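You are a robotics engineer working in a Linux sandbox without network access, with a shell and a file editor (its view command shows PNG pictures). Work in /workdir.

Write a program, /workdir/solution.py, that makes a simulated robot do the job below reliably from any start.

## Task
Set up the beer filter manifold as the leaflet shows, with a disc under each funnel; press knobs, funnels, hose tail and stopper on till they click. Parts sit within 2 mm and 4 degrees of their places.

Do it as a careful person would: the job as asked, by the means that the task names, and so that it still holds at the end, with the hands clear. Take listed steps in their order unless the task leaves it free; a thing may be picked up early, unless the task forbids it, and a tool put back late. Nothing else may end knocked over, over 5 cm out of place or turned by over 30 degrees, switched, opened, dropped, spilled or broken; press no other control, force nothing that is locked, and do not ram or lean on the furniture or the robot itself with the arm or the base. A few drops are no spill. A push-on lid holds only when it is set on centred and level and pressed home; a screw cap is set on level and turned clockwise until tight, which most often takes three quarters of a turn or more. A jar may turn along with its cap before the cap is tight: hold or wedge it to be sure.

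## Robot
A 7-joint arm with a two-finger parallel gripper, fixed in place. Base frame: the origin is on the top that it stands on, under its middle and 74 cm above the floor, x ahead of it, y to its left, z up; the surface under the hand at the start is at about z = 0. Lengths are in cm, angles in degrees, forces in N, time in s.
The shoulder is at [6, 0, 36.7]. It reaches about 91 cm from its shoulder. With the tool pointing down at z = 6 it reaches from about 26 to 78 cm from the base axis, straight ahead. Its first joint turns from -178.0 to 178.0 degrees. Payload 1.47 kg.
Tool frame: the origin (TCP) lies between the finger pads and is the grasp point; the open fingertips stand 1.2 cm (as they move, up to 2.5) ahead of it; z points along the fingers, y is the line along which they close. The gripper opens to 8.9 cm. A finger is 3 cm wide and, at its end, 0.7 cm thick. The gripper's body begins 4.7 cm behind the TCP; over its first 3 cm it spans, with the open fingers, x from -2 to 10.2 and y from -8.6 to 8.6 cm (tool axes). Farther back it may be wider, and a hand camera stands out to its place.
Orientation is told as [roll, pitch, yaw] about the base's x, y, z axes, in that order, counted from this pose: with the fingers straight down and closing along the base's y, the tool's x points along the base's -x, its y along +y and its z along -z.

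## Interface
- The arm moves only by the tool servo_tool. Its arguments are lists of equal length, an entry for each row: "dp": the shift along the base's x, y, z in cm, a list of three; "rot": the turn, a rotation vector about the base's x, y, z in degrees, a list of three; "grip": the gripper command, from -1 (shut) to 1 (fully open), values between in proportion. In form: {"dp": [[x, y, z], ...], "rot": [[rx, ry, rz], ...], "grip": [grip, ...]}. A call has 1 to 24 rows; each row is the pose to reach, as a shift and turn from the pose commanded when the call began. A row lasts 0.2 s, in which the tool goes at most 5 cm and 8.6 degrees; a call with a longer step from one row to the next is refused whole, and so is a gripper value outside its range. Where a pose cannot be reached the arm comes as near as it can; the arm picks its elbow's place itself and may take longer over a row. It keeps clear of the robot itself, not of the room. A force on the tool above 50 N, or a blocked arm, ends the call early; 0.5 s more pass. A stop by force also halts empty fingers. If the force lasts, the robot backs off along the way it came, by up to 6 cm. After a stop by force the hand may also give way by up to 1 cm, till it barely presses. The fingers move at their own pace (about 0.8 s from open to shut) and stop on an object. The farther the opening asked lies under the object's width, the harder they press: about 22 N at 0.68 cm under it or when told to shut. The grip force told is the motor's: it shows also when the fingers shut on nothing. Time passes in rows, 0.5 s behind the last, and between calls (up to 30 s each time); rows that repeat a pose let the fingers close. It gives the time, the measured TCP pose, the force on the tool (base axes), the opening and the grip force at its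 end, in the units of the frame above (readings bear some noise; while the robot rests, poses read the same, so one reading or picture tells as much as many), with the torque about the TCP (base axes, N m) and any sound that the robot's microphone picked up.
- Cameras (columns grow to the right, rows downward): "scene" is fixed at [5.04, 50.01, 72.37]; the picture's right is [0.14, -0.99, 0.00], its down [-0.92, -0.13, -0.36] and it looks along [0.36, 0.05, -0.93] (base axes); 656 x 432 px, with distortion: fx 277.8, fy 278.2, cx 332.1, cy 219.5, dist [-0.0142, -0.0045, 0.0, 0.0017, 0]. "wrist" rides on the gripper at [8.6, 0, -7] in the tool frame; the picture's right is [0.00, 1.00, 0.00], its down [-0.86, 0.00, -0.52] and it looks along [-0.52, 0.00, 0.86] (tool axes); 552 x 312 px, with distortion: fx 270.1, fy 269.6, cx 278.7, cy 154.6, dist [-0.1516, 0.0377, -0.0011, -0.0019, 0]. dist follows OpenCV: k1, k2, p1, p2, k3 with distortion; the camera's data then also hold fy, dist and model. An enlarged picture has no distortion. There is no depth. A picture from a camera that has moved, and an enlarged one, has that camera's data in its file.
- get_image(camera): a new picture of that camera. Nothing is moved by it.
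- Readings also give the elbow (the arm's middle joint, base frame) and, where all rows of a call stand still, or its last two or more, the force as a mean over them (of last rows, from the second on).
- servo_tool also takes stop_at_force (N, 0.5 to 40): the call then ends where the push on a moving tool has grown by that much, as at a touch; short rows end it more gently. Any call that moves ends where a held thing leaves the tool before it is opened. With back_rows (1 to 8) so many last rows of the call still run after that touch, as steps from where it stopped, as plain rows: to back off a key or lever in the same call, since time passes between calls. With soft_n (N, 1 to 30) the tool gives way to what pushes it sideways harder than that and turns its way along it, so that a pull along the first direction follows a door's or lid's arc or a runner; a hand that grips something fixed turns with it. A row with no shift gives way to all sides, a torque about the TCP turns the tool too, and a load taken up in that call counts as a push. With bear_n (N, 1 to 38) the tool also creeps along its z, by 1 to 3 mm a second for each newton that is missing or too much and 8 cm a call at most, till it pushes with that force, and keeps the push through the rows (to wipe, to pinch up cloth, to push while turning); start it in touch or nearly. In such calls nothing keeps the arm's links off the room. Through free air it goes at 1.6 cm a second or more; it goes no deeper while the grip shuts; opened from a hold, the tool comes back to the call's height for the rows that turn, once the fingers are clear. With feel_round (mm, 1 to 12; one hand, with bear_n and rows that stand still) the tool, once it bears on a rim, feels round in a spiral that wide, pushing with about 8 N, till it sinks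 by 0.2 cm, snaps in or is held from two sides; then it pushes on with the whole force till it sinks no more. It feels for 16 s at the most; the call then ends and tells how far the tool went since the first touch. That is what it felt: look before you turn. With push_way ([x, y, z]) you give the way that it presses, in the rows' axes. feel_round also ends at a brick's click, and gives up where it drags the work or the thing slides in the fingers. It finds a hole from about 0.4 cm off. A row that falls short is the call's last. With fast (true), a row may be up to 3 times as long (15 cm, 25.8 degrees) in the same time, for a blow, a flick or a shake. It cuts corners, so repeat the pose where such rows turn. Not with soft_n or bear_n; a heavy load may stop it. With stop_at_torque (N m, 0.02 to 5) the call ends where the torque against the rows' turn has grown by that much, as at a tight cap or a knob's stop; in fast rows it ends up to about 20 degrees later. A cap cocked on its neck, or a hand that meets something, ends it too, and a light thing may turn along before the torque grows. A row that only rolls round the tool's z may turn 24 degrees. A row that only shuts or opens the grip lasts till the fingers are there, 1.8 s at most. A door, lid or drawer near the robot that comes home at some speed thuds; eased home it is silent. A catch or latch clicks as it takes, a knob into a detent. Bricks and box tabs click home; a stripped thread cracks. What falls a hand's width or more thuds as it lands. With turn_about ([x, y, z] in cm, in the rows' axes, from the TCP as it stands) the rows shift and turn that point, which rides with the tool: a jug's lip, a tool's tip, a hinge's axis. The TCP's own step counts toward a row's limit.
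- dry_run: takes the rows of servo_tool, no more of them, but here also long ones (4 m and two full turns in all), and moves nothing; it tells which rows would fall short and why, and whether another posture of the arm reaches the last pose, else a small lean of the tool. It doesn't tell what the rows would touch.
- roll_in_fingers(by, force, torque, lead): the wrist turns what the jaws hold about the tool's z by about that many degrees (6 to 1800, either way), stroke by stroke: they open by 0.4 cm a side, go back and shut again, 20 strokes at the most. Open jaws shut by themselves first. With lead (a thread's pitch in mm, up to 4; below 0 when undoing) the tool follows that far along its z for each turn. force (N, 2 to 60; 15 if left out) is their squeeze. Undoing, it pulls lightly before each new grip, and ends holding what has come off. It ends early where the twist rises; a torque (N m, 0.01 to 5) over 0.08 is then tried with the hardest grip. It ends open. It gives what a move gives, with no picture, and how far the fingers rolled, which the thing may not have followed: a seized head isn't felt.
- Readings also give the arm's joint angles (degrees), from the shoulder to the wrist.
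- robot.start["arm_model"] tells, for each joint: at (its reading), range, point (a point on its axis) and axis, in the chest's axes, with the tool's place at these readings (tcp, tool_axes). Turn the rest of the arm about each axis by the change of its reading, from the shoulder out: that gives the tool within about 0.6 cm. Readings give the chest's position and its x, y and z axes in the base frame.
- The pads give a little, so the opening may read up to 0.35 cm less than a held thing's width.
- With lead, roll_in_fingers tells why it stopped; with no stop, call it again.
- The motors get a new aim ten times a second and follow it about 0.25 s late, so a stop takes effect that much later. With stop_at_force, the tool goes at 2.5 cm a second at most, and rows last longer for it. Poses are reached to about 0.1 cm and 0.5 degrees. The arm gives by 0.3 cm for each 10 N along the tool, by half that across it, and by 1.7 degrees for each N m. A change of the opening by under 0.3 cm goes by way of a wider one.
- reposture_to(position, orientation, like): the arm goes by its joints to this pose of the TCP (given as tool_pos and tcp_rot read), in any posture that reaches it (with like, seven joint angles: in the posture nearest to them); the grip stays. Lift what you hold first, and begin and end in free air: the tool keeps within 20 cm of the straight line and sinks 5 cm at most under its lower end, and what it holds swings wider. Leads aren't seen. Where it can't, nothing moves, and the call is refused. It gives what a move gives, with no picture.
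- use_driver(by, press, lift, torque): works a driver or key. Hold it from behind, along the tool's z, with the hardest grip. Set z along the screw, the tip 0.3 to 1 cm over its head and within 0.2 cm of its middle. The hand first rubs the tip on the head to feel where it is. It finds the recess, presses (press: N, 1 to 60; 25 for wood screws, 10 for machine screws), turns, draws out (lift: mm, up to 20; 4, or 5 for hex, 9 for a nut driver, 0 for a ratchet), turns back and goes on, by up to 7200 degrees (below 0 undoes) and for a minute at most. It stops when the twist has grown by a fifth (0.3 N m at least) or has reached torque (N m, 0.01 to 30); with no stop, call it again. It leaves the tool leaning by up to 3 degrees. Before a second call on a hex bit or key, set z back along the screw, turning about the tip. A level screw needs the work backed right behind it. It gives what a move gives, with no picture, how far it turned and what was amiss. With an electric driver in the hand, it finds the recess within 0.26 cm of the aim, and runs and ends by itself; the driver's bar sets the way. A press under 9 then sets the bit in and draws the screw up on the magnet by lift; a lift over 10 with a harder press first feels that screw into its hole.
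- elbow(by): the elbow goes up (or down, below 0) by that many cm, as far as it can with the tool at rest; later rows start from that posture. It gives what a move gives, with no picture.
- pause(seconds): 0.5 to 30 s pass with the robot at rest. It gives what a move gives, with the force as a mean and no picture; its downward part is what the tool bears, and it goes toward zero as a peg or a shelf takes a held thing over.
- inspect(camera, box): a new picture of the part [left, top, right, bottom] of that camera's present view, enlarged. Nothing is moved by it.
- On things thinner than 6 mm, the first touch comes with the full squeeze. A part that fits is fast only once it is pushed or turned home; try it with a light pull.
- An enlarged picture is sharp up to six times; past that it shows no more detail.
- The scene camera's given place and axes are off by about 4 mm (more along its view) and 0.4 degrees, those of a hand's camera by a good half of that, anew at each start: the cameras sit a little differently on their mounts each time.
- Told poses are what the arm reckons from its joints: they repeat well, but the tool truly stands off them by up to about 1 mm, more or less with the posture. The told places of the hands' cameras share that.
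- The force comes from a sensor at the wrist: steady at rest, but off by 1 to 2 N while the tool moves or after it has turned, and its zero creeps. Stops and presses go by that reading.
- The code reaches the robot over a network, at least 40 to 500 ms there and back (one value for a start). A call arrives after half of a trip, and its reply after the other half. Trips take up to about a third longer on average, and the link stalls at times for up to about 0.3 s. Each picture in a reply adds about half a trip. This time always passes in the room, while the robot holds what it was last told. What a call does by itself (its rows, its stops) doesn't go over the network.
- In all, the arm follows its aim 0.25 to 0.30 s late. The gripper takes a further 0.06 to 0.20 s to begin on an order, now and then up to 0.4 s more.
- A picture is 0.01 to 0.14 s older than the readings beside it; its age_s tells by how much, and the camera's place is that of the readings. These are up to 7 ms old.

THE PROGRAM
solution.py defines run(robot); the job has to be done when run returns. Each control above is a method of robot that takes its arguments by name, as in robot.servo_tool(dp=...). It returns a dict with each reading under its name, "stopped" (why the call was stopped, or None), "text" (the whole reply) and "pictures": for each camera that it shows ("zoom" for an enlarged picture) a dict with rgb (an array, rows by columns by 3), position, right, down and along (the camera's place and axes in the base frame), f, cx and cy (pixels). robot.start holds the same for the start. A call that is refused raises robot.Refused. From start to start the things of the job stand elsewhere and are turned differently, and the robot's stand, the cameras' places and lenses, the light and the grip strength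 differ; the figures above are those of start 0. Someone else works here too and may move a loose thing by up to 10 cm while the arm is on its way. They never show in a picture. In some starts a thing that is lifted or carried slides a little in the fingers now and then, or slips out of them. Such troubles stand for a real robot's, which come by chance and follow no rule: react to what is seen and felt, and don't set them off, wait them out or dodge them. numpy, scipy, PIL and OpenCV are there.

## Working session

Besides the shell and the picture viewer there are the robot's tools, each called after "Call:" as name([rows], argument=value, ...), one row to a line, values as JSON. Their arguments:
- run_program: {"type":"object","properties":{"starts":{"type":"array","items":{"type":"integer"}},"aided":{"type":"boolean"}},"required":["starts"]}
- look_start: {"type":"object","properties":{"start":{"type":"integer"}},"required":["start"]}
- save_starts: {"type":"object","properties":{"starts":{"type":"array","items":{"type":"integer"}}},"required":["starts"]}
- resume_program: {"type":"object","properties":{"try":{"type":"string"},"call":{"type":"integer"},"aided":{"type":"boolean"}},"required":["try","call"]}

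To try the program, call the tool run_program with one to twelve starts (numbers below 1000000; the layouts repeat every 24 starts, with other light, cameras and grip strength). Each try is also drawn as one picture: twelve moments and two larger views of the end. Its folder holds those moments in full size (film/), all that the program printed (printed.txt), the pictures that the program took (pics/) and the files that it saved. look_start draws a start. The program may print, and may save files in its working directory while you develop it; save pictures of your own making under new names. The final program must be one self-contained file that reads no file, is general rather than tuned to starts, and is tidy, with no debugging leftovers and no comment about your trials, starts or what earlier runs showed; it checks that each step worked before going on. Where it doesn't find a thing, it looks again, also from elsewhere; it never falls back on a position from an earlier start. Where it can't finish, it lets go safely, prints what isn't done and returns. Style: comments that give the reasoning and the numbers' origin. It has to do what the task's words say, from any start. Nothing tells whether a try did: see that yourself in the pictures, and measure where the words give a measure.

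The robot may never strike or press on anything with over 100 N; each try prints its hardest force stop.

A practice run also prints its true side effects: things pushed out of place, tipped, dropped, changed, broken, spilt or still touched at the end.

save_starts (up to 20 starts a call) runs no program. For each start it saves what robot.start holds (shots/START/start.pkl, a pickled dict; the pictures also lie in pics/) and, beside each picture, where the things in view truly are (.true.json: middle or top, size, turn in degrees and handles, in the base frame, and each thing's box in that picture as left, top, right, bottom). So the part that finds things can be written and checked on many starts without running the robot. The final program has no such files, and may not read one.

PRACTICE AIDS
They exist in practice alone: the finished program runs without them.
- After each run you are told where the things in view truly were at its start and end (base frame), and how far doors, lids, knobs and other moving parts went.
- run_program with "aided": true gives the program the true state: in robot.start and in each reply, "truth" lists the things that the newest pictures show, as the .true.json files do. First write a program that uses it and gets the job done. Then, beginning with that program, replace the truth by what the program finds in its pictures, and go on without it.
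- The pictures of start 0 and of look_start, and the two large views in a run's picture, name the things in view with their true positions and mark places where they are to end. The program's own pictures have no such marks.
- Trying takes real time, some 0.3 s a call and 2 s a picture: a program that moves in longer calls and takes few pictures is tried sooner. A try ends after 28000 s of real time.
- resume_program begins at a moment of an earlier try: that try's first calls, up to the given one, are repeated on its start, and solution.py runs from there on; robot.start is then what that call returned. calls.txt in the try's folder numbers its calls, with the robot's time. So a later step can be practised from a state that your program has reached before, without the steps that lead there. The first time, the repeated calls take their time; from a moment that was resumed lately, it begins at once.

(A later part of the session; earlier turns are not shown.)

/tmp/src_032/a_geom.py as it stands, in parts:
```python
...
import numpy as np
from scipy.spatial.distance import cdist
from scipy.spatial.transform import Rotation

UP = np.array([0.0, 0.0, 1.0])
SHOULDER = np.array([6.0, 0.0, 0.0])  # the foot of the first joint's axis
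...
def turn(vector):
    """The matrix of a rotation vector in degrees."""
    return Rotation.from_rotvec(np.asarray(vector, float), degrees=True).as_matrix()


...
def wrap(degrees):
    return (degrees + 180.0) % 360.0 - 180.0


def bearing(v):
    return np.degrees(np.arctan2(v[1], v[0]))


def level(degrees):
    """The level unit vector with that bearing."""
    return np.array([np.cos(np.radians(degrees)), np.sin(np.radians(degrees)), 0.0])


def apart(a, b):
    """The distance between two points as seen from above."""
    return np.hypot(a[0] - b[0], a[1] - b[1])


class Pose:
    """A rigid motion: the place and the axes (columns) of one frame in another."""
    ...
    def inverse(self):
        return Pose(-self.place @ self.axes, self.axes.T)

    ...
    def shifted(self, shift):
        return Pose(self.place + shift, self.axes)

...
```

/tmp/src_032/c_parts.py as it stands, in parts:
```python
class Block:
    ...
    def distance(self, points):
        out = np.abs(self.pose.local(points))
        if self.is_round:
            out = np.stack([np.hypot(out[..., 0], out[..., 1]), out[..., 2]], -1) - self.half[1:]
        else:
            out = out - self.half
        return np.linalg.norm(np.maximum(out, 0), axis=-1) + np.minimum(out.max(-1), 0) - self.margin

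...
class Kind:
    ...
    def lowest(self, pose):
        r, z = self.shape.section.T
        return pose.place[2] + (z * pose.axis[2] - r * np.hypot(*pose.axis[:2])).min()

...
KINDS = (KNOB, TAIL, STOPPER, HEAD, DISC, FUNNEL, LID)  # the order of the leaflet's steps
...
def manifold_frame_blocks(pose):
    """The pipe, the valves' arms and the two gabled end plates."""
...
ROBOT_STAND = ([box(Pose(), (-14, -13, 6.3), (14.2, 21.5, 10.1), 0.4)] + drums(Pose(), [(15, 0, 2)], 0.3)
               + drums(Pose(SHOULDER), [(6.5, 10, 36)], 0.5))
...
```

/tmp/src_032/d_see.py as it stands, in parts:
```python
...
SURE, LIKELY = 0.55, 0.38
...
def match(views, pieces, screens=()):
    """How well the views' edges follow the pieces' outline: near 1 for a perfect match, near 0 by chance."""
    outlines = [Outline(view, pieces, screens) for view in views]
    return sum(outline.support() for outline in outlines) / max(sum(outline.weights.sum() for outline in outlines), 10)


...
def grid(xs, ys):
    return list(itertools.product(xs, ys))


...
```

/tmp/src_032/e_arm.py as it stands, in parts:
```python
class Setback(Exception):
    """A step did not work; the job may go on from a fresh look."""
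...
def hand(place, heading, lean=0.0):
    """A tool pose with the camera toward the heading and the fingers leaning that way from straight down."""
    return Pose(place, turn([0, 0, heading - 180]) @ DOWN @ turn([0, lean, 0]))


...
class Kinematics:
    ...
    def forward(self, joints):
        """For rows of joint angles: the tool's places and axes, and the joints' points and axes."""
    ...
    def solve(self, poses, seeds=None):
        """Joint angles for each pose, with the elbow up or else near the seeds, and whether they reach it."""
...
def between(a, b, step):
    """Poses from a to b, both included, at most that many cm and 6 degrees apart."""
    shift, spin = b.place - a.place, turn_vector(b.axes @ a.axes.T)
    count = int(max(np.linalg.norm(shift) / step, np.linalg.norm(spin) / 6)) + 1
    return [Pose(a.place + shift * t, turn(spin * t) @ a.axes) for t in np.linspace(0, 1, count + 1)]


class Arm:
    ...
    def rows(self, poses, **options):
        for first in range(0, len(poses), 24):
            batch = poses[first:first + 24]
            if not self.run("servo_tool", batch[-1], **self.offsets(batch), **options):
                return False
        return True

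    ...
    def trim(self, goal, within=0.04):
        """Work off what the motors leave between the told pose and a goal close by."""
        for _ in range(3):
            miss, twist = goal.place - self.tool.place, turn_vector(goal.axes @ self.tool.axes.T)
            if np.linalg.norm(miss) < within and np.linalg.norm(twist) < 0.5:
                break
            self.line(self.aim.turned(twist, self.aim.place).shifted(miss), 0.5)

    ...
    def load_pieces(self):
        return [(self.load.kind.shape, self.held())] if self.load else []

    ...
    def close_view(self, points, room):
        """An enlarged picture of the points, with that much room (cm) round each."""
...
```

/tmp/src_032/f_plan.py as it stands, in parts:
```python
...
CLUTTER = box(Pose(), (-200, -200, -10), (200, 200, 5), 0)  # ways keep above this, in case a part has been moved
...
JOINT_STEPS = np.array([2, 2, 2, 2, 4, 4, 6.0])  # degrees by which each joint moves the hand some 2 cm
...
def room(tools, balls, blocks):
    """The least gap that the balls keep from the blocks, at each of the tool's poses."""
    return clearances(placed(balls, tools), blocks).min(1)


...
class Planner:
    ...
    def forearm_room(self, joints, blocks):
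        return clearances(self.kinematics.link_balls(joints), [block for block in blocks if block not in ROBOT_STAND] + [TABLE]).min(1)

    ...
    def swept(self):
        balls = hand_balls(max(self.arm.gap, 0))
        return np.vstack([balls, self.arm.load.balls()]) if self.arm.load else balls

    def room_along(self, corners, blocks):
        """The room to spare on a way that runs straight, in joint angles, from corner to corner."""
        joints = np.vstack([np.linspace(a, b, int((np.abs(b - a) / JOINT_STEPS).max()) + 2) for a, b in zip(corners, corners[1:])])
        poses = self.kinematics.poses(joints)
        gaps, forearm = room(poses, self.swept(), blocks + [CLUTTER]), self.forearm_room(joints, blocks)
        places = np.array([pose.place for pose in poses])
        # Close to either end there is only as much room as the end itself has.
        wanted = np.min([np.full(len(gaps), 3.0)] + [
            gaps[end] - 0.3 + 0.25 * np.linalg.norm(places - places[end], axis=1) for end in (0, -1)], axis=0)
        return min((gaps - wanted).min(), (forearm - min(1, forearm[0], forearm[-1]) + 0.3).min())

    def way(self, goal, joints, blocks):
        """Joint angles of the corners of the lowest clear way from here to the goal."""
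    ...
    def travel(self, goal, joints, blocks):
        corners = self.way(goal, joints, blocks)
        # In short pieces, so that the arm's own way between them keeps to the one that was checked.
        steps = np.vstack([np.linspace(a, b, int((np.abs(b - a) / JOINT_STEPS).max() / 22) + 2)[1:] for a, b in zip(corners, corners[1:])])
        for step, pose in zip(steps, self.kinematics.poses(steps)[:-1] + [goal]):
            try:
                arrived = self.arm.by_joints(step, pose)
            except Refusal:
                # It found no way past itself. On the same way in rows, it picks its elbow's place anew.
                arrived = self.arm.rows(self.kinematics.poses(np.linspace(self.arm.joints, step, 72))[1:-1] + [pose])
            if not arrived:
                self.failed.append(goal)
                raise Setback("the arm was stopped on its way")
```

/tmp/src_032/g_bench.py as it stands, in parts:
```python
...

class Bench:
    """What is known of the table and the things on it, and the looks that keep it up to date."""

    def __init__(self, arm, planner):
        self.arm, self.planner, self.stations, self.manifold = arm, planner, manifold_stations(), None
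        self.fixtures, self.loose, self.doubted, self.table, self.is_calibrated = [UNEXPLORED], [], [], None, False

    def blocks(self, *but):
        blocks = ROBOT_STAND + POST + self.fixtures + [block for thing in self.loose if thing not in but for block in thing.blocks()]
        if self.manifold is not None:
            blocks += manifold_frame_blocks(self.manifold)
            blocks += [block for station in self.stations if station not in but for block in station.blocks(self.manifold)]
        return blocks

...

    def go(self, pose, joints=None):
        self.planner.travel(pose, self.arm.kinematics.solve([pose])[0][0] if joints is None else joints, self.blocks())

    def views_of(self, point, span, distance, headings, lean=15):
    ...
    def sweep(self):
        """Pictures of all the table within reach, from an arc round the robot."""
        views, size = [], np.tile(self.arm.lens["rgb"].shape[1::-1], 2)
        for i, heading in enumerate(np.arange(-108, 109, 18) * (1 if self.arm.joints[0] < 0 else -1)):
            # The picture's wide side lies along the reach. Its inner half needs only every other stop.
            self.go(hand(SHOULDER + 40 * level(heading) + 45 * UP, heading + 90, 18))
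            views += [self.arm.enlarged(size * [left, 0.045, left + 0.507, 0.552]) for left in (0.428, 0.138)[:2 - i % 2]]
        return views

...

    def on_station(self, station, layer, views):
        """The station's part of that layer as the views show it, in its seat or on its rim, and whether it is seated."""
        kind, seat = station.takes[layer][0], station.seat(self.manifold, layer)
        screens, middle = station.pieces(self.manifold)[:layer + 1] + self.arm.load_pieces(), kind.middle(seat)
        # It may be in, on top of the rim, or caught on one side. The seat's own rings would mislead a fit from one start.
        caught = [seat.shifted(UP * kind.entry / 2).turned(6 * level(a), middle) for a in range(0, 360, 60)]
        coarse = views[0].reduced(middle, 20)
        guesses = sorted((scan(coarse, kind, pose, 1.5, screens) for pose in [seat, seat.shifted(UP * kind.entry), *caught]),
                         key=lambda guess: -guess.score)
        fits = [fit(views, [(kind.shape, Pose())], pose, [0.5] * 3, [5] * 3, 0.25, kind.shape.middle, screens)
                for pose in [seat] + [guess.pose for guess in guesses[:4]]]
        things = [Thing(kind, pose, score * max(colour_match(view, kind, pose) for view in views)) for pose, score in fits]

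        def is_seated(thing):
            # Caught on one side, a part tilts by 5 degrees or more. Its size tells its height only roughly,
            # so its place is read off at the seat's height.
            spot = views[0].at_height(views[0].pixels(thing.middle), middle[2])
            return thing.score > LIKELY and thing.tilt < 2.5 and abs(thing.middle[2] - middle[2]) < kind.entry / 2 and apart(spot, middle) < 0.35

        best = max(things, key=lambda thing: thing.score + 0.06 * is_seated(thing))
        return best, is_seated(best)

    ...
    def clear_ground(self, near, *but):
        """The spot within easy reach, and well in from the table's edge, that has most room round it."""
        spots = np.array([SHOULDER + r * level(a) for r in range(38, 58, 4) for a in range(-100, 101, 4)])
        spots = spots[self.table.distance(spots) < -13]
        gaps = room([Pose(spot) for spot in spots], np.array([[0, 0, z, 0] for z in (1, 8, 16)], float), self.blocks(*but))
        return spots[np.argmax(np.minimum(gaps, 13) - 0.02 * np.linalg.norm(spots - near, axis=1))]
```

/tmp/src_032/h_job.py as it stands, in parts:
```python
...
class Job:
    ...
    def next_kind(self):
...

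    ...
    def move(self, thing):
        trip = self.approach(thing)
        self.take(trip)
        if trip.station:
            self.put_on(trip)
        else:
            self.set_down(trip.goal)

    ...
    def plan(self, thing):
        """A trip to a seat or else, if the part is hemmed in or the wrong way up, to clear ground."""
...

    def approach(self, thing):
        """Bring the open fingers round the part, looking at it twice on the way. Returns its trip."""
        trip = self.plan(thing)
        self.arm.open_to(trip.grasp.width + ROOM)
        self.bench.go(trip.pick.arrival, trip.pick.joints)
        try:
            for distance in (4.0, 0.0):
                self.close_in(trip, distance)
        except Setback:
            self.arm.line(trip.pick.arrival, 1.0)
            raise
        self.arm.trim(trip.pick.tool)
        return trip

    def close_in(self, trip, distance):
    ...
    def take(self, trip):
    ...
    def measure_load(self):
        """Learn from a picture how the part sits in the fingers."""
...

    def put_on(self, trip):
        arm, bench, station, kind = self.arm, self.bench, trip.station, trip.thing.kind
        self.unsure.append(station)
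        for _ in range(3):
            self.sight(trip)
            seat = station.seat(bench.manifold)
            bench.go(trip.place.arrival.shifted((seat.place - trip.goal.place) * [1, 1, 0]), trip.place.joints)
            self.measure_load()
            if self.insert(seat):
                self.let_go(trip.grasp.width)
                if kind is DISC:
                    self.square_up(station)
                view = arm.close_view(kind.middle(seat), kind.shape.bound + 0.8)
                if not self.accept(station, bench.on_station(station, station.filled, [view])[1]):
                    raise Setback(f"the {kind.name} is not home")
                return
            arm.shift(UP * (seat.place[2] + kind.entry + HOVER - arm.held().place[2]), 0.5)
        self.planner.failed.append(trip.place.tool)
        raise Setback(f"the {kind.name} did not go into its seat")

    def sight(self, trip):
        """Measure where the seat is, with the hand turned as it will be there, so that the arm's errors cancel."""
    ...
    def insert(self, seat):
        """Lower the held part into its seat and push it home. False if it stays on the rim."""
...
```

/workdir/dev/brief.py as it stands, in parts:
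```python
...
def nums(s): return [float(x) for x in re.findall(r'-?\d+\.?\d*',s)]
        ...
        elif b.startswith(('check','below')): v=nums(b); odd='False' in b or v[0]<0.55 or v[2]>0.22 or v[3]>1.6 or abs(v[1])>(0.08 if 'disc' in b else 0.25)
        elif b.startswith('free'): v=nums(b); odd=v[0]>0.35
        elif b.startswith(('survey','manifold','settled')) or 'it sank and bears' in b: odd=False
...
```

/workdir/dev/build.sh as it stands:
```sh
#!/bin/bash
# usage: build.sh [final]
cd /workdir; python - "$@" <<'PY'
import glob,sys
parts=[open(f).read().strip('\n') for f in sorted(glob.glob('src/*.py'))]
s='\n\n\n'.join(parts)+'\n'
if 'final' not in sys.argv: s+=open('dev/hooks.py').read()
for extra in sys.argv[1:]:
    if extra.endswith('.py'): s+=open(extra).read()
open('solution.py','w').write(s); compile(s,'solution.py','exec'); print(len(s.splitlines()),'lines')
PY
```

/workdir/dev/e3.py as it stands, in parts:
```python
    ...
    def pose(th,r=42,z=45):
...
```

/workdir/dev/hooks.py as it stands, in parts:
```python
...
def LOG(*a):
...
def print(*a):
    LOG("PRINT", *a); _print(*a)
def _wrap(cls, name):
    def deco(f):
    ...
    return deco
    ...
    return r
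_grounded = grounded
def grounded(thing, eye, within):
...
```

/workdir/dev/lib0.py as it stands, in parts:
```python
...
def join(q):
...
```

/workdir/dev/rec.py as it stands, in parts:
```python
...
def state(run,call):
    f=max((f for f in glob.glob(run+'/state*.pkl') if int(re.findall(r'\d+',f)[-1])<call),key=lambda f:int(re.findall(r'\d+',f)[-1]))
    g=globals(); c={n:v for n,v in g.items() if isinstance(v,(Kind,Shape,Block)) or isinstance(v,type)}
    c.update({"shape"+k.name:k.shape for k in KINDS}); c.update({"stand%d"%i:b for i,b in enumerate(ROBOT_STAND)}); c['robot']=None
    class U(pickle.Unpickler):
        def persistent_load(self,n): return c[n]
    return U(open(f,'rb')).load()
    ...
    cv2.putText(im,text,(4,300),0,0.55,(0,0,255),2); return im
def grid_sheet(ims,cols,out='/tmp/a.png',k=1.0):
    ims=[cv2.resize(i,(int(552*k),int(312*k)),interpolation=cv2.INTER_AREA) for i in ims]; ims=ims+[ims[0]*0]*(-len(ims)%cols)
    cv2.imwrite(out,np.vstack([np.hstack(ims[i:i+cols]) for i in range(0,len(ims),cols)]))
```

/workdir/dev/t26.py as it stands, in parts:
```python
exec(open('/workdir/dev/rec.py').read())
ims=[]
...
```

View /workdir/start0/pics/000_scene.png

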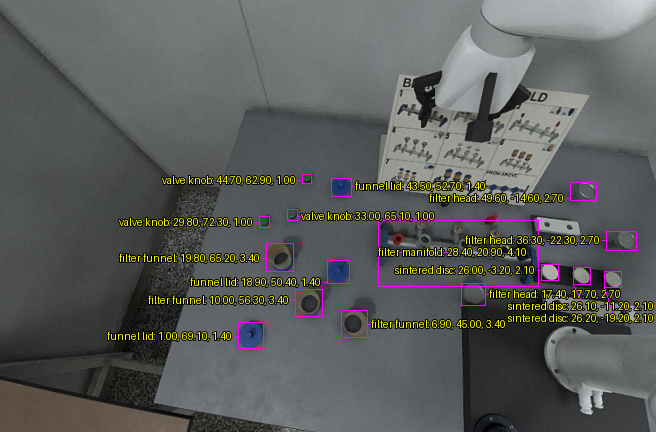

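```bash
cd /workdir && python - <<'PY'
import sys; sys.path.insert(0,'dev'); from sub import sub
sub('a_geom.py',("from scipy.spatial.distance import cdist\n","from scipy.sparse.csgraph import dijkstra\nfrom scipy.spatial.distance import cdist\n"))
sub('f_plan.py',
('''    def room_along(self, corners, blocks):
        """The room to spare on a way that runs straight, in joint angles, from corner to corner."""
        joints = np.vstack([np.linspace(a, b, int((np.abs(b - a) / JOINT_STEPS).max()) + 2) for a, b in zip(corners, corners[1:])])
        poses = self.kinematics.poses(joints)
        gaps, forearm = room(poses, self.swept(), blocks + [CLUTTER]), self.forearm_room(joints, blocks)
        places = np.array([pose.place for pose in poses])
        # Close to either end there is only as much room as the end itself has.
        wanted = np.min([np.full(len(gaps), 3.0)] + [
            gaps[end] - 0.3 + 0.25 * np.linalg.norm(places - places[end], axis=1) for end in (0, -1)], axis=0)
        return min((gaps - wanted).min(), (forearm - min(1, forearm[0], forearm[-1]) + 0.3).min())
''','''    def spare_room(self, poses, ends, blocks):
        """By how much the hand and its load keep more than 3 cm from the blocks, at each pose of a way between two ends."""
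        gaps, places = room([*ends, *poses], self.swept(), blocks + [CLUTTER]), np.array([pose.place for pose in poses])
        # Close to either end there is only as much room as the end itself has.
        wanted = np.min([gap - 0.3 + 0.25 * np.linalg.norm(places - end.place, axis=1) for end, gap in zip(ends, gaps)], axis=0)
        return gaps[2:] - np.minimum(wanted, 3)

    def room_along(self, corners, blocks):
        """The room to spare on a way that runs straight, in joint angles, from corner to corner."""
        joints = np.vstack([np.linspace(a, b, int((np.abs(b - a) / JOINT_STEPS).max()) + 2) for a, b in zip(corners, corners[1:])])
        poses, forearm = self.kinematics.poses(joints), self.forearm_room(joints, blocks)
        return min(self.spare_room(poses, (poses[0], poses[-1]), blocks).min(), forearm.min() - min(1, forearm[0], forearm[-1]) + 0.3)
'''),
('''                self.failed.append(goal)
                raise Setback("the arm was stopped on its way")''','''                self.failed.append(goal)
                raise Setback("the arm was stopped on its way")

    def carry(self, lane, goal, joints, blocks):
        """Bring the load to the goal above the lane's points, slowly and as low as is clear. False if that can't be done.

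        A part that slips out then lands close by, and gently.
        """
        arm = self.arm
        length = np.cumsum([0, *np.linalg.norm(np.diff(lane, axis=0), axis=1)])
        shares = np.linspace(0, 1, int(max(length[-1] / 1.9, abs(joints - arm.joints)[3:].max() / 5)) + 2)
        points = np.array([np.interp(shares * length[-1], length, column) for column in lane.T]).T
        # The hand is turned as on the joints' straight way, so that the wrist stays within its stops.
        seeds = arm.joints + np.outer(shares, joints - arm.joints)
        places, axes = self.kinematics.forward(seeds)[:2]
        swerves = wrap(bearing((points - SHOULDER).T) - bearing((places - SHOULDER).T))
        flat, heights = [Pose(*both) for both in zip(points, turn(np.outer(swerves, UP)) @ axes)], np.arange(7.0, 45)
        clear = self.spare_room([pose.shifted(z * UP) for pose in flat for z in heights], (arm.aim, goal), blocks).reshape(len(flat), -1) >= 0
        needed = [arm.aim.place[2], *heights[clear.argmax(1)][1:-1], goal.place[2]]
        # It climbs and sinks no more steeply than 2 in 1, except over the ends.
        climbs = (needed - 2 * np.abs(shares - shares[:, None]) * max(length[-1], len(shares) / 2)).max(1)
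        poses = [pose.shifted(z * UP) for pose, z in zip(flat, climbs)] + [goal]
        seeds[:, 0] += swerves
        postures, reached = self.kinematics.solve(poses[:-1], seeds)
        # In rows the arm picks its elbow's place itself, so the forearm needs room to spare.
        if not (clear.any(1) & reached).all() or self.forearm_room(postures, blocks).min() < 4 or np.abs(np.diff(postures, axis=0)).max() > 25:
            return False
        corners = [arm.aim, *poses]
        return all(arm.rows([pose for a, b in zip(leg, leg[1:]) for pose in between(a, b, 2.0)[1:]]) for leg in (corners[:-1], corners[-2:]))'''))
sub('g_bench.py',
('''    def go(self, pose, joints=None):
        self.planner.travel(pose, self.arm.kinematics.solve([pose])[0][0] if joints is None else joints, self.blocks())
''','''    def go(self, pose, joints):
        if not (self.arm.load and self.planner.carry(self.lane(self.arm.aim.place, pose.place), pose, joints, self.blocks())):
            self.planner.travel(pose, joints, self.blocks())

    def lane(self, start, end):
        """Points on the table from start to end, where a part that slipped out would be easiest to get back."""
        spots = np.array([(x, y, 0.0) for x, y in grid(range(-9, 73, 3), range(-66, 67, 3)) if 24 < apart((x, y), SHOULDER) < 68])
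        spots = np.vstack([start * [1, 1, 0], end * [1, 1, 0], spots])
        stand, manifold, anything = (ground_room(spots, blocks) for blocks in (ROBOT_STAND, manifold_frame_blocks(self.manifold), self.blocks()))
        # What rolls off the table or under the robot's plate is lost, and what rolls under the pipe nearly so.
        lost = np.maximum(np.minimum(-self.table.distance(spots), stand), 0)
        risk = 1 + 40 * np.exp(-lost / 5) + 12 * np.exp(-manifold / 4) + 4 * np.exp(-anything / 3)
        lengths = cdist(spots, spots) + 1e-3
        # Longer steps are a last resort, for ends beyond the grid.
        costs = lengths * (risk + risk[:, None]) * np.where(lengths < 7, 1, lengths)
        before, chosen = dijkstra(costs, indices=1, return_predecessors=True)[1], [0]
        while chosen[-1] != 1:
            chosen.append(before[chosen[-1]])
        return spots[chosen]
'''),
('''            self.go(hand(SHOULDER + 40 * level(heading) + 45 * UP, heading + 90, 18))
''','''            tool = hand(SHOULDER + 40 * level(heading) + 45 * UP, heading + 90, 18)
            self.go(tool, self.arm.kinematics.solve([tool])[0][0])
'''),
('''        gaps = room([Pose(spot) for spot in spots], np.array([[0, 0, z, 0] for z in (1, 8, 16)], float), self.blocks(*but))
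        return spots[np.argmax(np.minimum(gaps, 13) - 0.02''','''        return spots[np.argmax(np.minimum(ground_room(spots, self.blocks(*but)), 13) - 0.02'''),
('''

class Bench:''','''

def ground_room(spots, blocks):
    """How far each spot on the table, and the air above it, is from the blocks."""
    return room([Pose(spot) for spot in spots], np.array([[0, 0, z, 0] for z in (1, 4, 8, 16)], float), blocks)


class Bench:'''),
('''    def on_station(self, station, layer, views):''','''    def is_unmoved(self, station):
        """Does the manifold round the station still show where it was measured?"""
        view = self.arm.close_view(station.seat(self.manifold).place, 12)
        pieces = [piece for other in self.stations if apart(other.spot, station.spot) < 12 for piece in other.pieces(self.manifold)]
        return match([view], pieces, self.arm.load_pieces()) > 0.25

    def on_station(self, station, layer, views):'''))
sub('h_job.py',
('''        trip = self.approach(thing)
        self.take(trip)
        if trip.station:
            self.put_on(trip)
''','''        trip = self.plan(thing)
        # The seat is measured with the hand still empty, unless the part itself is in the way.
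        is_sighted = trip.station and apart(thing.middle, trip.goal.place) > 4
        if is_sighted:
            self.sight(trip)
        self.approach(trip)
        self.take(trip)
        if trip.station:
            self.put_on(trip, is_sighted)
'''),
('''    def approach(self, thing):
        """Bring the open fingers round the part, looking at it twice on the way. Returns its trip."""
        trip = self.plan(thing)
''','''    def approach(self, trip):
        """Bring the open fingers round the part, looking at it twice on the way."""
'''),
('''        self.arm.trim(trip.pick.tool)
        return trip
''','''        self.arm.trim(trip.pick.tool)
'''),
('''    def put_on(self, trip):''','''    def put_on(self, trip, is_sighted):'''),
('''        for _ in range(3):
            self.sight(trip)
            seat = station.seat(bench.manifold)
            bench.go(trip.place.arrival.shifted((seat.place - trip.goal.place) * [1, 1, 0]), trip.place.joints)
            self.measure_load()
''','''        for attempt in range(3):
            if attempt or not is_sighted:
                self.sight(trip)
            seat = station.seat(bench.manifold)
            bench.go(trip.place.arrival.shifted((seat.place - trip.goal.place) * [1, 1, 0]), trip.place.joints)
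            if is_sighted and not attempt and not bench.is_unmoved(station):
                continue
            self.measure_load()
'''))
s=open('dev/hooks.py').read()
s=s.replace('''_grounded = grounded''','''@_wrap(Bench, "is_unmoved")
def _(old, self, st):
    r = old(self, st); pieces = [p for o in self.stations if apart(o.spot, st.spot) < 12 for p in o.pieces(self.manifold)]; held = self.arm.load_pieces()
    off = [match(_VIEWS, [(s, p.shifted(d * level(a))) for s, p in pieces], held) for d in (0.3, 1, 3) for a in (0, 90, 180, 270)]
    LOG("  unmoved", r, match(_VIEWS, pieces, held), "if moved", np.array(off).reshape(3, 4).max(1)); return r
@_wrap(Planner, "carry")
def _(old, self, lane, goal, joints, blocks):
    t, n = _S["t"], _S["n"]; r = old(self, lane, goal, joints, blocks)
    LOG("  carry", r, "len", np.linalg.norm(np.diff(lane, axis=0), axis=1).sum(), "of", apart(lane[0], lane[-1]), "s", _S["t"] - t, "calls", _S["n"] - n, "dj", np.abs(self.arm.joints - joints).max()); return r
_grounded = grounded''')
open('dev/hooks.py','w').write(s)
s=open('dev/brief.py').read()
s=s.replace("        elif b.startswith('free')","        elif b.startswith('unmoved'): v=nums(b); odd=v[0]<0.4\n        elif b.startswith('carry'): v=nums(b); odd='False' in b or v[-1]>25\n        elif b.startswith('free')")
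open('dev/brief.py','w').write(s)
PY
dev/build.sh; ls runs/023_start10/*.pkl | head -30; ls runs/023_start9/*.pkl | wc -l
```

```text
1917 lines
runs/023_start10/state001.pkl
runs/023_start10/state073.pkl
runs/023_start10/state100.pkl
runs/023_start10/state125.pkl
runs/023_start10/state150.pkl
runs/023_start10/state180.pkl
runs/023_start10/state210.pkl
runs/023_start10/state242.pkl
runs/023_start10/state248.pkl
runs/023_start10/state278.pkl
runs/023_start10/state308.pkl
runs/023_start10/state337.pkl
runs/023_start10/state382.pkl
runs/023_start10/state419.pkl
runs/023_start10/state445.pkl
runs/023_start10/state471.pkl
runs/023_start10/state497.pkl
runs/023_start10/state504.pkl
runs/023_start10/state543.pkl
runs/023_start10/state574.pkl
runs/023_start10/state605.pkl
runs/023_start10/state635.pkl
21
```

```bash
cd /workdir && cat > dev/t40.py <<'PY'
import time,sys
exec(open('/workdir/dev/rec.py').read())
ims=[]
for run in sys.argv[1:]:
    files=sorted(glob.glob(run+'/state*.pkl')); im=None
    for f in files[1:]:
        job=state(run,int(re.findall(r'\d+',f)[-1])+1); b=job.bench; arm=job.arm
        kind=job.next_kind()
        things=[t for t in b.loose if t.kind is kind]
        if not things or job.stale or job.unsure or arm.load: continue
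        P=lambda p:(int(350-p[1]*4.4),int(400-p[0]*4.4))
        if im is None:
            im=np.full((480,700,3),255,np.uint8); g=np.dstack(np.meshgrid((400-np.arange(480))/4.4,(350-np.arange(700))/4.4,[0.0],indexing='ij'))
            im[b.table.distance(g)>0]=180
            for z in (1,3.7,8):
                for bl in b.blocks(): im[bl.distance(g+UP*z)<0]=90
        t=max(things,key=lambda thing:(thing.score>SURE,thing.tilt>4,-apart(thing.middle,b.manifold.place)))
        trip=job.plan(t); b.loose.remove(t); arm.load=trip.grasp; arm.gap=trip.grasp.width
        arm.tool=arm.aim=trip.pick.tool.shifted(6*UP); arm.joints=arm.kinematics.solve([arm.aim],trip.pick.joints)[0][0]
        got=[]; arm.rows=lambda poses,**k:(got.extend(poses),True)[1]
        t0=time.time(); lane=b.lane(arm.aim.place,trip.place.arrival.place); t1=time.time(); ok=job.planner.carry(lane,trip.place.arrival,trip.place.joints,b.blocks()); t2=time.time()
        lows=[kind.lowest(p@trip.grasp.tool.inverse()) for p in got]
        print(run[-7:],kind.name[-5:],ok,len(got),'%.1f %.1f'%(t1-t0,t2-t1),' '.join('%.0f'%z for z in lows[::3]), '%.2f'%(room(got,job.planner.swept(),b.blocks()).min() if got else 0))
        col=[(0,160,0),(0,0,255),(0,0,0),(150,150,150),(0,200,200),(0,120,220),(255,0,0)][KINDS.index(kind)]
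        cv2.polylines(im,[np.array([P(p) for p in lane])],False,col,1 if not ok else 2,cv2.LINE_AA)
    ims.append(im)
cv2.imwrite('/tmp/a.png',np.vstack([np.hstack(ims[i:i+2]) for i in range(0,len(ims),2)]))
PY
OMP_NUM_THREADS=1 python dev/t40.py runs/023_start9 runs/023_start10 runs/023_start11 runs/023_start29 2>&1 | awk 'NR<=34 || /False/'
```

```text
_start9  knob True 16 0.1 0.1 6 7 10 11 11 9 2.62
_start9  knob True 35 0.2 0.5 6 7 8 8 8 8 8 8 11 11 11 9 2.62
_start9  knob True 44 0.1 0.7 6 7 8 9 8 8 8 8 8 8 8 9 12 12 9 2.17
_start9  tail True 31 0.1 0.7 6 7 7 8 8 9 9 9 10 10 9 2.95
_start9 opper True 31 0.1 0.7 6 7 8 9 9 9 9 9 9 10 9 2.95
_start9  head True 37 0.1 0.9 6 7 8 8 8 8 8 8 8 8 10 12 11 2.84
_start9  head True 55 0.1 1.4 6 7 8 8 8 8 8 8 8 8 8 8 8 8 8 8 10 12 11 2.95
_start9  head True 42 0.1 0.9 6 7 8 8 8 8 8 8 8 8 8 8 11 12 2.95
_start9 disc True 36 0.1 0.7 8 9 10 10 10 10 10 10 10 14 15 16 3.05
_start9 disc True 34 0.1 0.6 8 9 10 10 10 10 10 10 11 15 16 16 3.22
_start9 disc True 35 0.1 0.4 8 9 10 10 10 10 10 10 10 13 16 16 3.00
_start9 unnel True 24 0.1 0.4 6 8 9 9 9 11 14 15 2.73
_start9 unnel True 48 0.1 1.2 6 8 9 9 9 9 9 9 9 9 9 10 13 11 14 15 2.73
_start9 unnel True 52 0.1 1.5 6 8 9 9 9 9 9 9 9 9 9 9 9 9 10 14 15 14 2.73
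_start9 lid True 21 0.1 0.3 6 7 9 13 17 20 20 2.97
_start9 lid True 32 0.1 0.7 6 7 8 8 8 8 10 14 18 20 20 2.58
_start9 lid True 45 0.1 1.3 6 7 8 8 8 8 8 8 8 8 8 13 17 20 20 2.83
start10  knob True 25 0.1 0.3 6 8 9 10 9 9 9 10 9 1.21
start10  knob True 52 0.1 0.7 6 7 8 8 8 8 8 8 10 12 10 10 10 9 11 12 11 9 2.54
start10  knob True 52 0.1 0.8 6 7 8 8 8 10 12 12 13 13 12 10 8 8 11 12 11 9 2.55
start10  tail True 21 0.1 0.3 6 7 8 8 9 9 10 2.95
start10 opper True 51 0.1 1.2 6 7 8 9 9 9 9 9 9 9 9 9 10 10 9 9 10 2.95
start10  head True 49 0.1 1.3 7 8 8 8 8 8 8 8 8 8 8 10 10 9 10 12 11 2.86
start10  head True 37 0.1 0.8 7 8 8 8 8 8 8 8 8 8 10 12 11 2.95
start10  head True 38 0.1 0.8 6 7 8 8 8 8 8 8 8 8 9 12 11 2.95
start10  head True 40 0.1 0.8 6 7 8 8 8 8 8 8 8 8 8 10 12 11 2.92
start10 disc True 39 0.1 0.7 8 9 10 10 10 10 10 10 11 12 14 15 16 3.10
start10 disc True 34 0.1 0.5 8 9 10 10 10 10 10 10 12 15 16 16 3.14
start10 disc True 39 0.1 0.5 8 9 10 10 10 10 10 10 10 10 12 15 16 3.10
start10 unnel True 13 0.1 0.2 6 8 12 15 14 2.38
start10 unnel True 43 0.1 1.2 6 8 9 9 9 9 9 9 9 9 9 10 14 15 14 1.83
start10 unnel True 57 0.1 1.6 6 8 8 9 9 9 9 9 9 9 9 9 9 9 9 10 11 14 15 2.73
start10 lid True 18 0.1 0.2 6 7 11 16 20 20 2.43
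start10 lid True 38 0.1 0.7 6 7 8 8 8 8 8 8 10 14 18 20 20 2.93
start10 lid False 0 0.1 0.9  0.00
start11  knob False 0 0.1 0.4  0.00
start11 lid False 0 0.1 0.6  0.00
```

View /tmp/a.png

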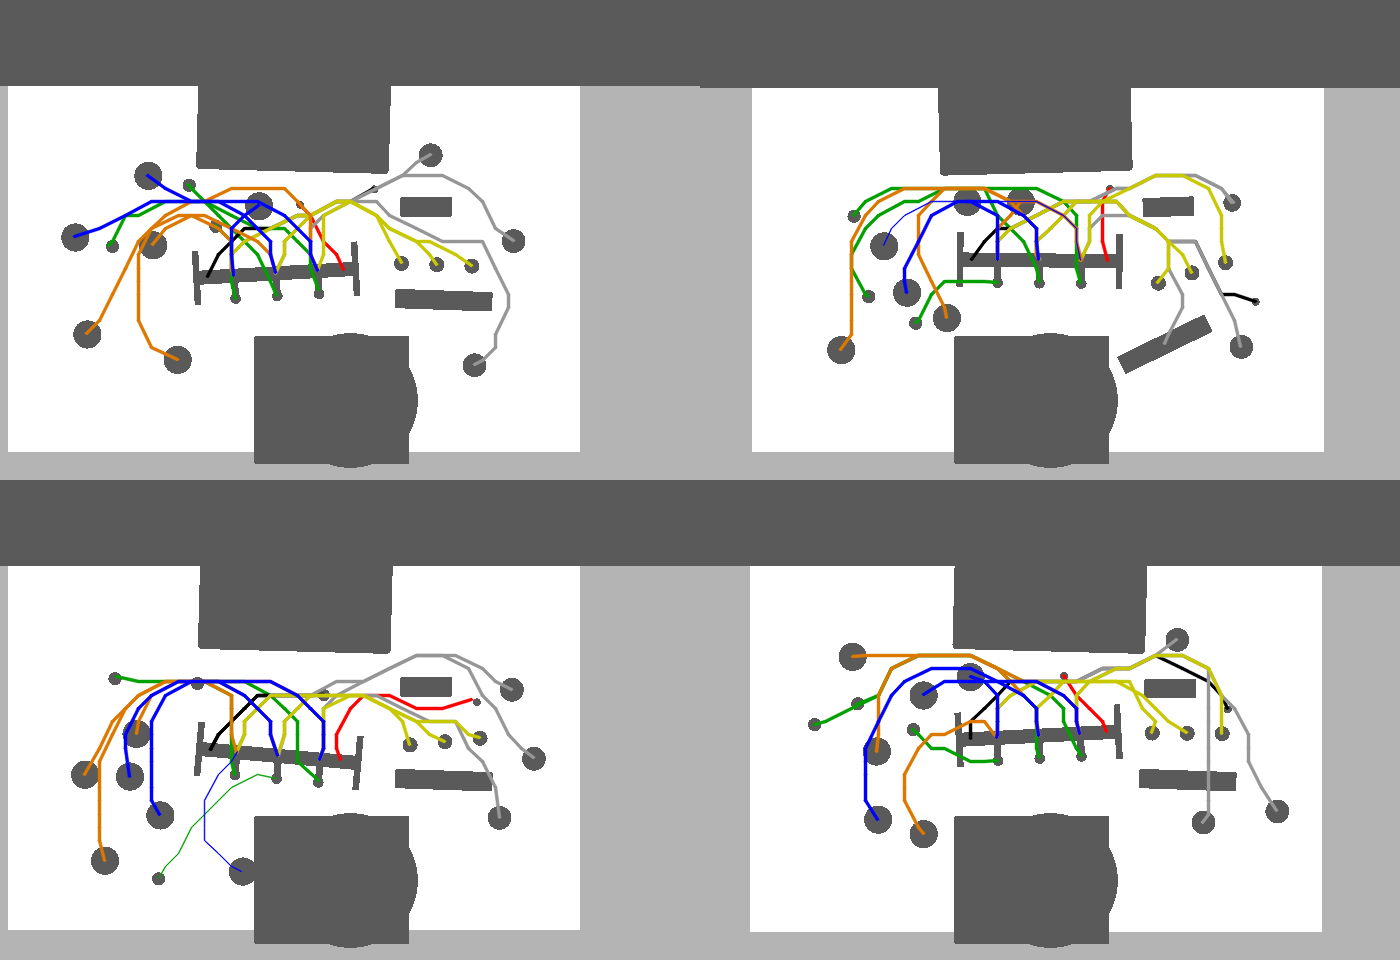

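```bash
cd /workdir && sed -e 's/^exec(open.*$/exec(open("\/workdir\/dev\/rec.py").read().replace("open(_f).read()","open(_f).read().replace(\\"            return False\\\\n        corners\\",\\"            print(clear.any(1)*1,reached*1,self.forearm_room(postures, blocks).min(),np.abs(np.diff(postures, axis=0)).max(),climbs.round(),arm.joints.round(),joints.round(),length[-1]);return False\\\\n        corners\\")"))/' dev/t40.py > /tmp/t40.py && OMP_NUM_THREADS=1 python /tmp/t40.py runs/023_start10 runs/023_start11 2>&1 | grep -v True
```

```text
[1 1 1 1 1 1 1 1 1 1 1 1 1 1 1 1 1 1 1 1 1 1 1 1 1 1 1 1 1 1 1 1] [1 1 1 1 1 1 1 1 1 1 1 1 1 1 1 1 1 1 1 1 1 1 1 1 1 1 1 1 1 1 1 1] 3.758670772613552 8.473017507467937 [10. 10. 11. 11. 12. 12. 12. 12. 12. 12. 12. 12. 12. 12. 12. 12. 12. 12.
 12. 12. 12. 12. 12. 14. 15. 16. 19. 23. 24. 24. 24. 24.] [ 52.  25.  -0. 127.   0.  28. 102.] [-15. -35.  -0. 164.   0.  51. 100.] 57.669389074432054
start10 lid False 0 0.1 1.0  0.00
[1 1 1 1 1 1 1 1 1 1 1 1 1 1 1 1 1 1 1 1 1] [1 1 1 1 1 1 1 1 1 1 1 1 1 1 1 1 1 1 1 1 1] 3.2306658166466544 4.182885233325944 [ 9.  9. 10. 10. 11. 11. 11. 11. 11. 11. 11. 11. 11. 12. 13. 13. 13. 13.
 13. 13. 12.] [ 97.  22.   0. 135.   0.  23.  67.] [ 44. -13.   0. 175.   0.  18.  47.] 37.81147251721753
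start11  knob False 0 0.1 0.3  0.00
[1 1 1 1 1 1 1 1 1 1 1 1 1 1 1 1 1 1 1 1 1 1] [1 1 1 1 1 1 1 1 1 1 1 1 1 1 1 1 1 1 1 1 1 1] 2.654833939669434 6.1661232015984595 [10.  9.  9. 10. 10. 11. 11. 11. 12. 12. 12. 12. 13. 15. 17. 20. 23. 24.
 24. 24. 24. 24.] [ 99.  -3.   0. 168.   3.  21.   6.] [ 45. -18.   0. 152.   8.  44. 109.] 33.47017549432985
start11 lid False 0 0.1 0.6  0.00
```

```bash
cd /workdir && python - <<'PY'
import sys; sys.path.insert(0,'dev'); from sub import sub
sub('f_plan.py',("self.forearm_room(postures, blocks).min() < 4 or","self.forearm_room(postures, blocks).min() < 2 or"))
PY
dev/build.sh
```

```text
1917 lines
```

Call:
run_program(starts=[30,31,32,33], aided=true)

```text
start 30: the program ran to its end; ended at 126 s after 110 calls; force stops 0; side effects: none; picture: runs/033_start30/film.png
truly, at the start (base frame, cm): filter manifold middle [27.8, 7.2, 4.1], turned -87.0 degrees; filter head middle [26.0, -44.8, 2.7], turned -9.0 degrees; sintered disc middle [28.7, -18.0, 2.1], turned -90.0 degrees; funnel lid middle [40.9, 17.5, 1.4], turned 123.0 degrees; filter head middle [7.2, -28.0, 2.7], turned -114.0 degrees; sintered disc middle [28.7, -26.0, 2.1], turned -90.0 degrees; funnel lid middle [56.7, 47.3, 1.4], turned 142.0 degrees; filter head middle [50.2, -31.7, 2.7], turned -90.0 degrees; sintered disc middle [28.7, -34.0, 2.1], turned -90.0 degrees; funnel lid middle [19.6, 45.3, 1.4], turned -120.0 degrees; filter funnel middle [26.0, 33.3, 3.4], turned 0.0 degrees; valve knob middle [14.8, 26.5, 1.0], turned -36.0 degrees; filter funnel middle [5.3, 36.8, 3.4], turned -21.0 degrees; valve knob middle [45.4, 45.5, 1.0], turned -15.0 degrees; filter funnel middle [22.5, 56.8, 3.4], turned 65.0 degrees;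 valve knob middle [44.6, 37.4, 1.0], turned -152.0 degrees
truly, at the end (base frame, cm): filter manifold middle [27.8, 7.2, 4.1], turned -87.0 degrees; filter head middle [26.0, -44.8, 2.7], turned -9.0 degrees; sintered disc middle [28.7, -18.0, 2.1], turned -90.0 degrees; funnel lid middle [40.9, 17.5, 1.4], turned 123.0 degrees; filter head middle [7.2, -28.0, 2.7], turned -114.0 degrees; sintered disc middle [28.7, -26.0, 2.1], turned -90.0 degrees; funnel lid middle [56.7, 47.3, 1.4], turned 142.0 degrees; filter head middle [50.2, -31.7, 2.7], turned -90.0 degrees; sintered disc middle [28.7, -34.0, 2.1], turned -90.0 degrees; funnel lid middle [19.6, 45.3, 1.4], turned -120.0 degrees; filter funnel middle [26.0, 33.3, 3.4], turned 0.0 degrees; valve knob middle [14.8, 26.5, 1.0], turned -36.0 degrees; filter funnel middle [5.3, 36.8, 3.4], turned -21.0 degrees; valve knob middle [45.4, 45.5, 1.0], turned -15.0 degrees; filter funnel middle [22.5, 56.8, 3.4], turned 65.0 degrees; valve knob middle [44.6, 37.4, 1.0], turned -152.0 degrees
Looking again, as there is nowhere to look from.
Looking again, as there is no clear way.
Looking again, as there is no clear way.
Looking again, as there is no clear way.
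Looking again, as there is no clear way.
Looking again, as there is no clear way.
Looking again, as there is no clear way.
Looking again, as there is no clear way.
Looking again, as there is no clear way.
Looking again, as there is no clear way.
Looking again, as there is no clear way.
Looking again, as there is no clear way.
Looking again, as there is no clear way.
Looking again, as there is no clear way.
Looking again, as there is no clear way.
Looking again, as there is no clear way.
Stopped, as a valve knob could not be put on.
Not done: the valve knob on the left valve.
Not done: the valve knob on the middle valve.
Not done: the valve knob on the right valve.
Not done: the hose tail on the red port.
Not done: the stopper on the black port.
Not done: the filter head on the left socket.
Not done: the disc on the left socket.
Not done: the funnel on the left socket.
Not done: the lid on the left socket.
Not done: the filter head on the middle socket.
Not done: the disc on the middle socket.
Not done: the funnel on the middle socket.
Not done: the lid on the middle socket.
Not done: the filter head on the right socket.
Not done: the disc on the right socket.
Not done: the funnel on the right socket.
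Not done: the lid on the right socket.

start 31: the program ran to its end; ended at 1130 s after 712 calls; force stops 0; side effects: none; picture: runs/033_start31/film.png
truly, at the start (base frame, cm): filter manifold middle [24.9, 18.6, 4.1], turned -96.0 degrees; filter head middle [30.9, -39.8, 2.7], turned -124.0 degrees; sintered disc middle [31.0, -9.1, 2.1], turned -86.0 degrees; funnel lid middle [37.7, 50.1, 1.4], turned -162.0 degrees; filter head middle [44.6, -30.0, 2.7], turned 31.0 degrees; sintered disc middle [31.5, -17.0, 2.1], turned -86.0 degrees; funnel lid middle [45.3, 11.5, 1.4], turned -126.0 degrees; filter head middle [13.7, -31.6, 2.7], turned 93.0 degrees; sintered disc middle [32.1, -25.0, 2.1], turned -86.0 degrees; funnel lid middle [35.7, 67.2, 1.4], turned 85.0 degrees; filter funnel middle [27.7, 46.5, 3.4], turned -58.0 degrees; valve knob middle [44.6, 20.9, 1.0], turned 1.0 degrees; filter funnel middle [55.2, 42.7, 3.4], turned 136.0 degrees; valve knob middle [13.4, 53.3, 1.0], turned 153.0 degrees; filter funnel middle [55.7, 55.4, 3.4], turned 58.0 degrees; valve knob middle [37.6, 15.2, 1.0], turned 173.0 degrees
truly, at the end (base frame, cm): filter manifold middle [24.9, 18.6, 4.1], turned -96.0 degrees; funnel lid middle [25.1, 18.6, 17.6], turned -169.0 degrees; funnel lid middle [26.1, 28.0, 17.6], turned -91.0 degrees; funnel lid middle [24.1, 9.0, 17.6], turned -95.0 degrees; filter funnel middle [26.1, 28.0, 13.5], turned -77.0 degrees; valve knob middle [19.9, 19.1, 5.8], turned 69.0 degrees; filter funnel middle [25.1, 18.5, 13.5], turned 138.0 degrees; valve knob middle [19.0, 9.6, 5.8], turned 148.0 degrees; filter funnel middle [24.1, 9.1, 13.5], turned -102.0 degrees; valve knob middle [20.9, 28.5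, 5.8], turned -169.0 degrees; hose tail middle [23.5, 3.1, 7.5], turned 173.0 degrees
Looking again, as the valve knob is not home.

start 32: the program ran to its end; ended at 620 s after 375 calls; force stops 0; side effects: none; picture: runs/033_start32/film.png
truly, at the start (base frame, cm): filter manifold middle [43.7, 1.5, 4.1], turned 90.0 degrees; filter head middle [15.2, -30.8, 2.7], turned -97.0 degrees; sintered disc middle [34.7, -25.5, 2.1], turned -90.0 degrees; funnel lid middle [19.3, 20.8, 1.4], turned -100.0 degrees; filter head middle [28.3, -5.7, 2.7], turned -26.0 degrees; sintered disc middle [34.7, -33.5, 2.1], turned -90.0 degrees; funnel lid middle [44.6, 36.4, 1.4], turned 168.0 degrees; filter head middle [46.9, -39.2, 2.7], turned -47.0 degrees; sintered disc middle [34.7, -41.5, 2.1], turned -90.0 degrees; funnel lid middle [-1.4, 31.5, 1.4], turned -13.0 degrees; filter funnel middle [31.6, 56.4, 3.4], turned 137.0 degrees; valve knob middle [44.4, 28.6, 1.0], turned 129.0 degrees; filter funnel middle [29.0, 45.3, 3.4], turned 9.0 degrees; valve knob middle [44.1, 51.4, 1.0], turned -65.0 degrees; filter funnel middle [13.3, 51.0, 3.4], turned 11.0 degrees; valve knob middle [30.4, 23.3, 1.0], turned -30.0 degrees
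truly, at the end (base frame, cm): filter manifold middle [43.7, 1.5, 4.1], turned 90.0 degrees; filter head middle [4.4, -38.1, 1.7], turned -171.0 degrees; sintered disc middle [34.7, -25.5, 2.1], turned -90.0 degrees; funnel lid middle [19.3, 20.8, 1.4], turned -100.0 degrees; filter head middle [43.5, -8.0, 8.3], turned 26.0 degrees; sintered disc middle [34.7, -33.5, 2.1], turned -90.0 degrees; funnel lid middle [44.6, 36.4, 1.4], turned 168.0 degrees; filter head middle [43.5, 1.5, 8.3], turned -89.0 degrees; sintered disc middle [34.7, -41.5, 2.1], turned -90.0 degrees; funnel lid middle [-1.4, 31.5, 1.4], turned -13.0 degrees; filter funnel middle [31.6, 56.4, 3.4], turned 137.0 degrees; valve knob middle [48.7, 1.5, 5.8], turned -100.0 degrees; filter funnel middle [29.0, 45.3, 3.4], turned 9.0 degrees; valve knob middle [48.7, 11.0, 5.8], turned -123.0 degrees; filter funnel middle [13.3, 51.0, 3.4], turned 11.0 degrees; valve knob middle [48.7, -8.0, 5.8], turned -121.0 degrees
Looking again, as the stopper is not home.
Looking again, as it slipped out of the fingers.
Looking again, as the filter head is not where it was.
Looking again, as there is no clear way.
Looking again, as there is no clear way.
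Looking again, as there is no clear way.
Looking again, as there is no clear way.
Looking again, as there is no clear way.
Looking again, as there is no clear way.
Looking again, as there is no clear way.
Looking again, as there is no clear way.
Looking again, as there is no clear way.
Looking again, as there is no clear way.
Looking again, as there is no clear way.
Looking again, as there is no clear way.
Stopped, as a filter head could not be put on.
Not done: the disc on the left socket.
Not done: the funnel on the left socket.
Not done: the lid on the left socket.
Not done: the disc on the middle socket.
Not done: the funnel on the middle socket.
Not done: the lid on the middle socket.
Not done: the filter head on the right socket.
Not done: the disc on the right socket.
Not done: the funnel on the right socket.
Not done: the lid on the right socket.

start 33: the program ran to its end; ended at 1011 s after 693 calls; force stops 0; side effects: none; picture: runs/033_start33/film.png
truly, at the start (base frame, cm): filter manifold middle [28.7, 16.9, 4.1], turned -87.0 degrees; filter head middle [36.4, -37.0, 2.7], turned 126.0 degrees; sintered disc middle [31.2, -11.6, 2.1], turned -92.0 degrees; funnel lid middle [50.9, 46.0, 1.4], turned 167.0 degrees; filter head middle [8.1, -28.2, 2.7], turned 95.0 degrees; sintered disc middle [30.9, -19.6, 2.1], turned -92.0 degrees; funnel lid middle [44.1, 20.8, 1.4], turned 112.0 degrees; filter head middle [55.8, -18.1, 2.7], turned -82.0 degrees; sintered disc middle [30.6, -27.5, 2.1], turned -92.0 degrees; funnel lid middle [36.9, 62.6, 1.4], turned 131.0 degrees; filter funnel middle [35.1, 44.9, 3.4], turned 139.0 degrees; valve knob middle [48.9, 36.8, 1.0], turned 172.0 degrees; filter funnel middle [9.2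, 39.3, 3.4], turned -39.0 degrees; valve knob middle [34.9, 54.1, 1.0], turned 157.0 degrees; filter funnel middle [14.9, 60.0, 3.4], turned 19.0 degrees; valve knob middle [39.5, 30.6, 1.0], turned -112.0 degrees
truly, at the end (base frame, cm): filter manifold middle [28.6, 16.9, 4.1], turned -87.0 degrees; funnel lid middle [28.8, 16.9, 17.6], turned 156.0 degrees; funnel lid middle [28.2, 26.4, 17.6], turned 128.0 degrees; funnel lid middle [29.3, 7.4, 17.6], turned 96.0 degrees; filter funnel middle [28.2, 26.4, 13.5], turned 134.0 degrees; valve knob middle [23.6, 16.6, 5.8], turned 167.0 degrees; filter funnel middle [28.8, 16.9, 13.5], turned -67.0 degrees; filter funnel middle [29.3, 7.4, 13.5], turned -24.0 degrees; valve knob middle [23.0, 26.1, 5.8], turned -55.0 degrees; hose tail middle [29.6, 1.4, 7.5], turned -152.0 degrees; end stopper middle [27.9, 32.4, 6.6], turned 16.0 degrees; manifold leaflet middle [61.9, 13.0, 13.3], turned -90.0 degrees
Looking again, as the valve knob is not where it was.
```

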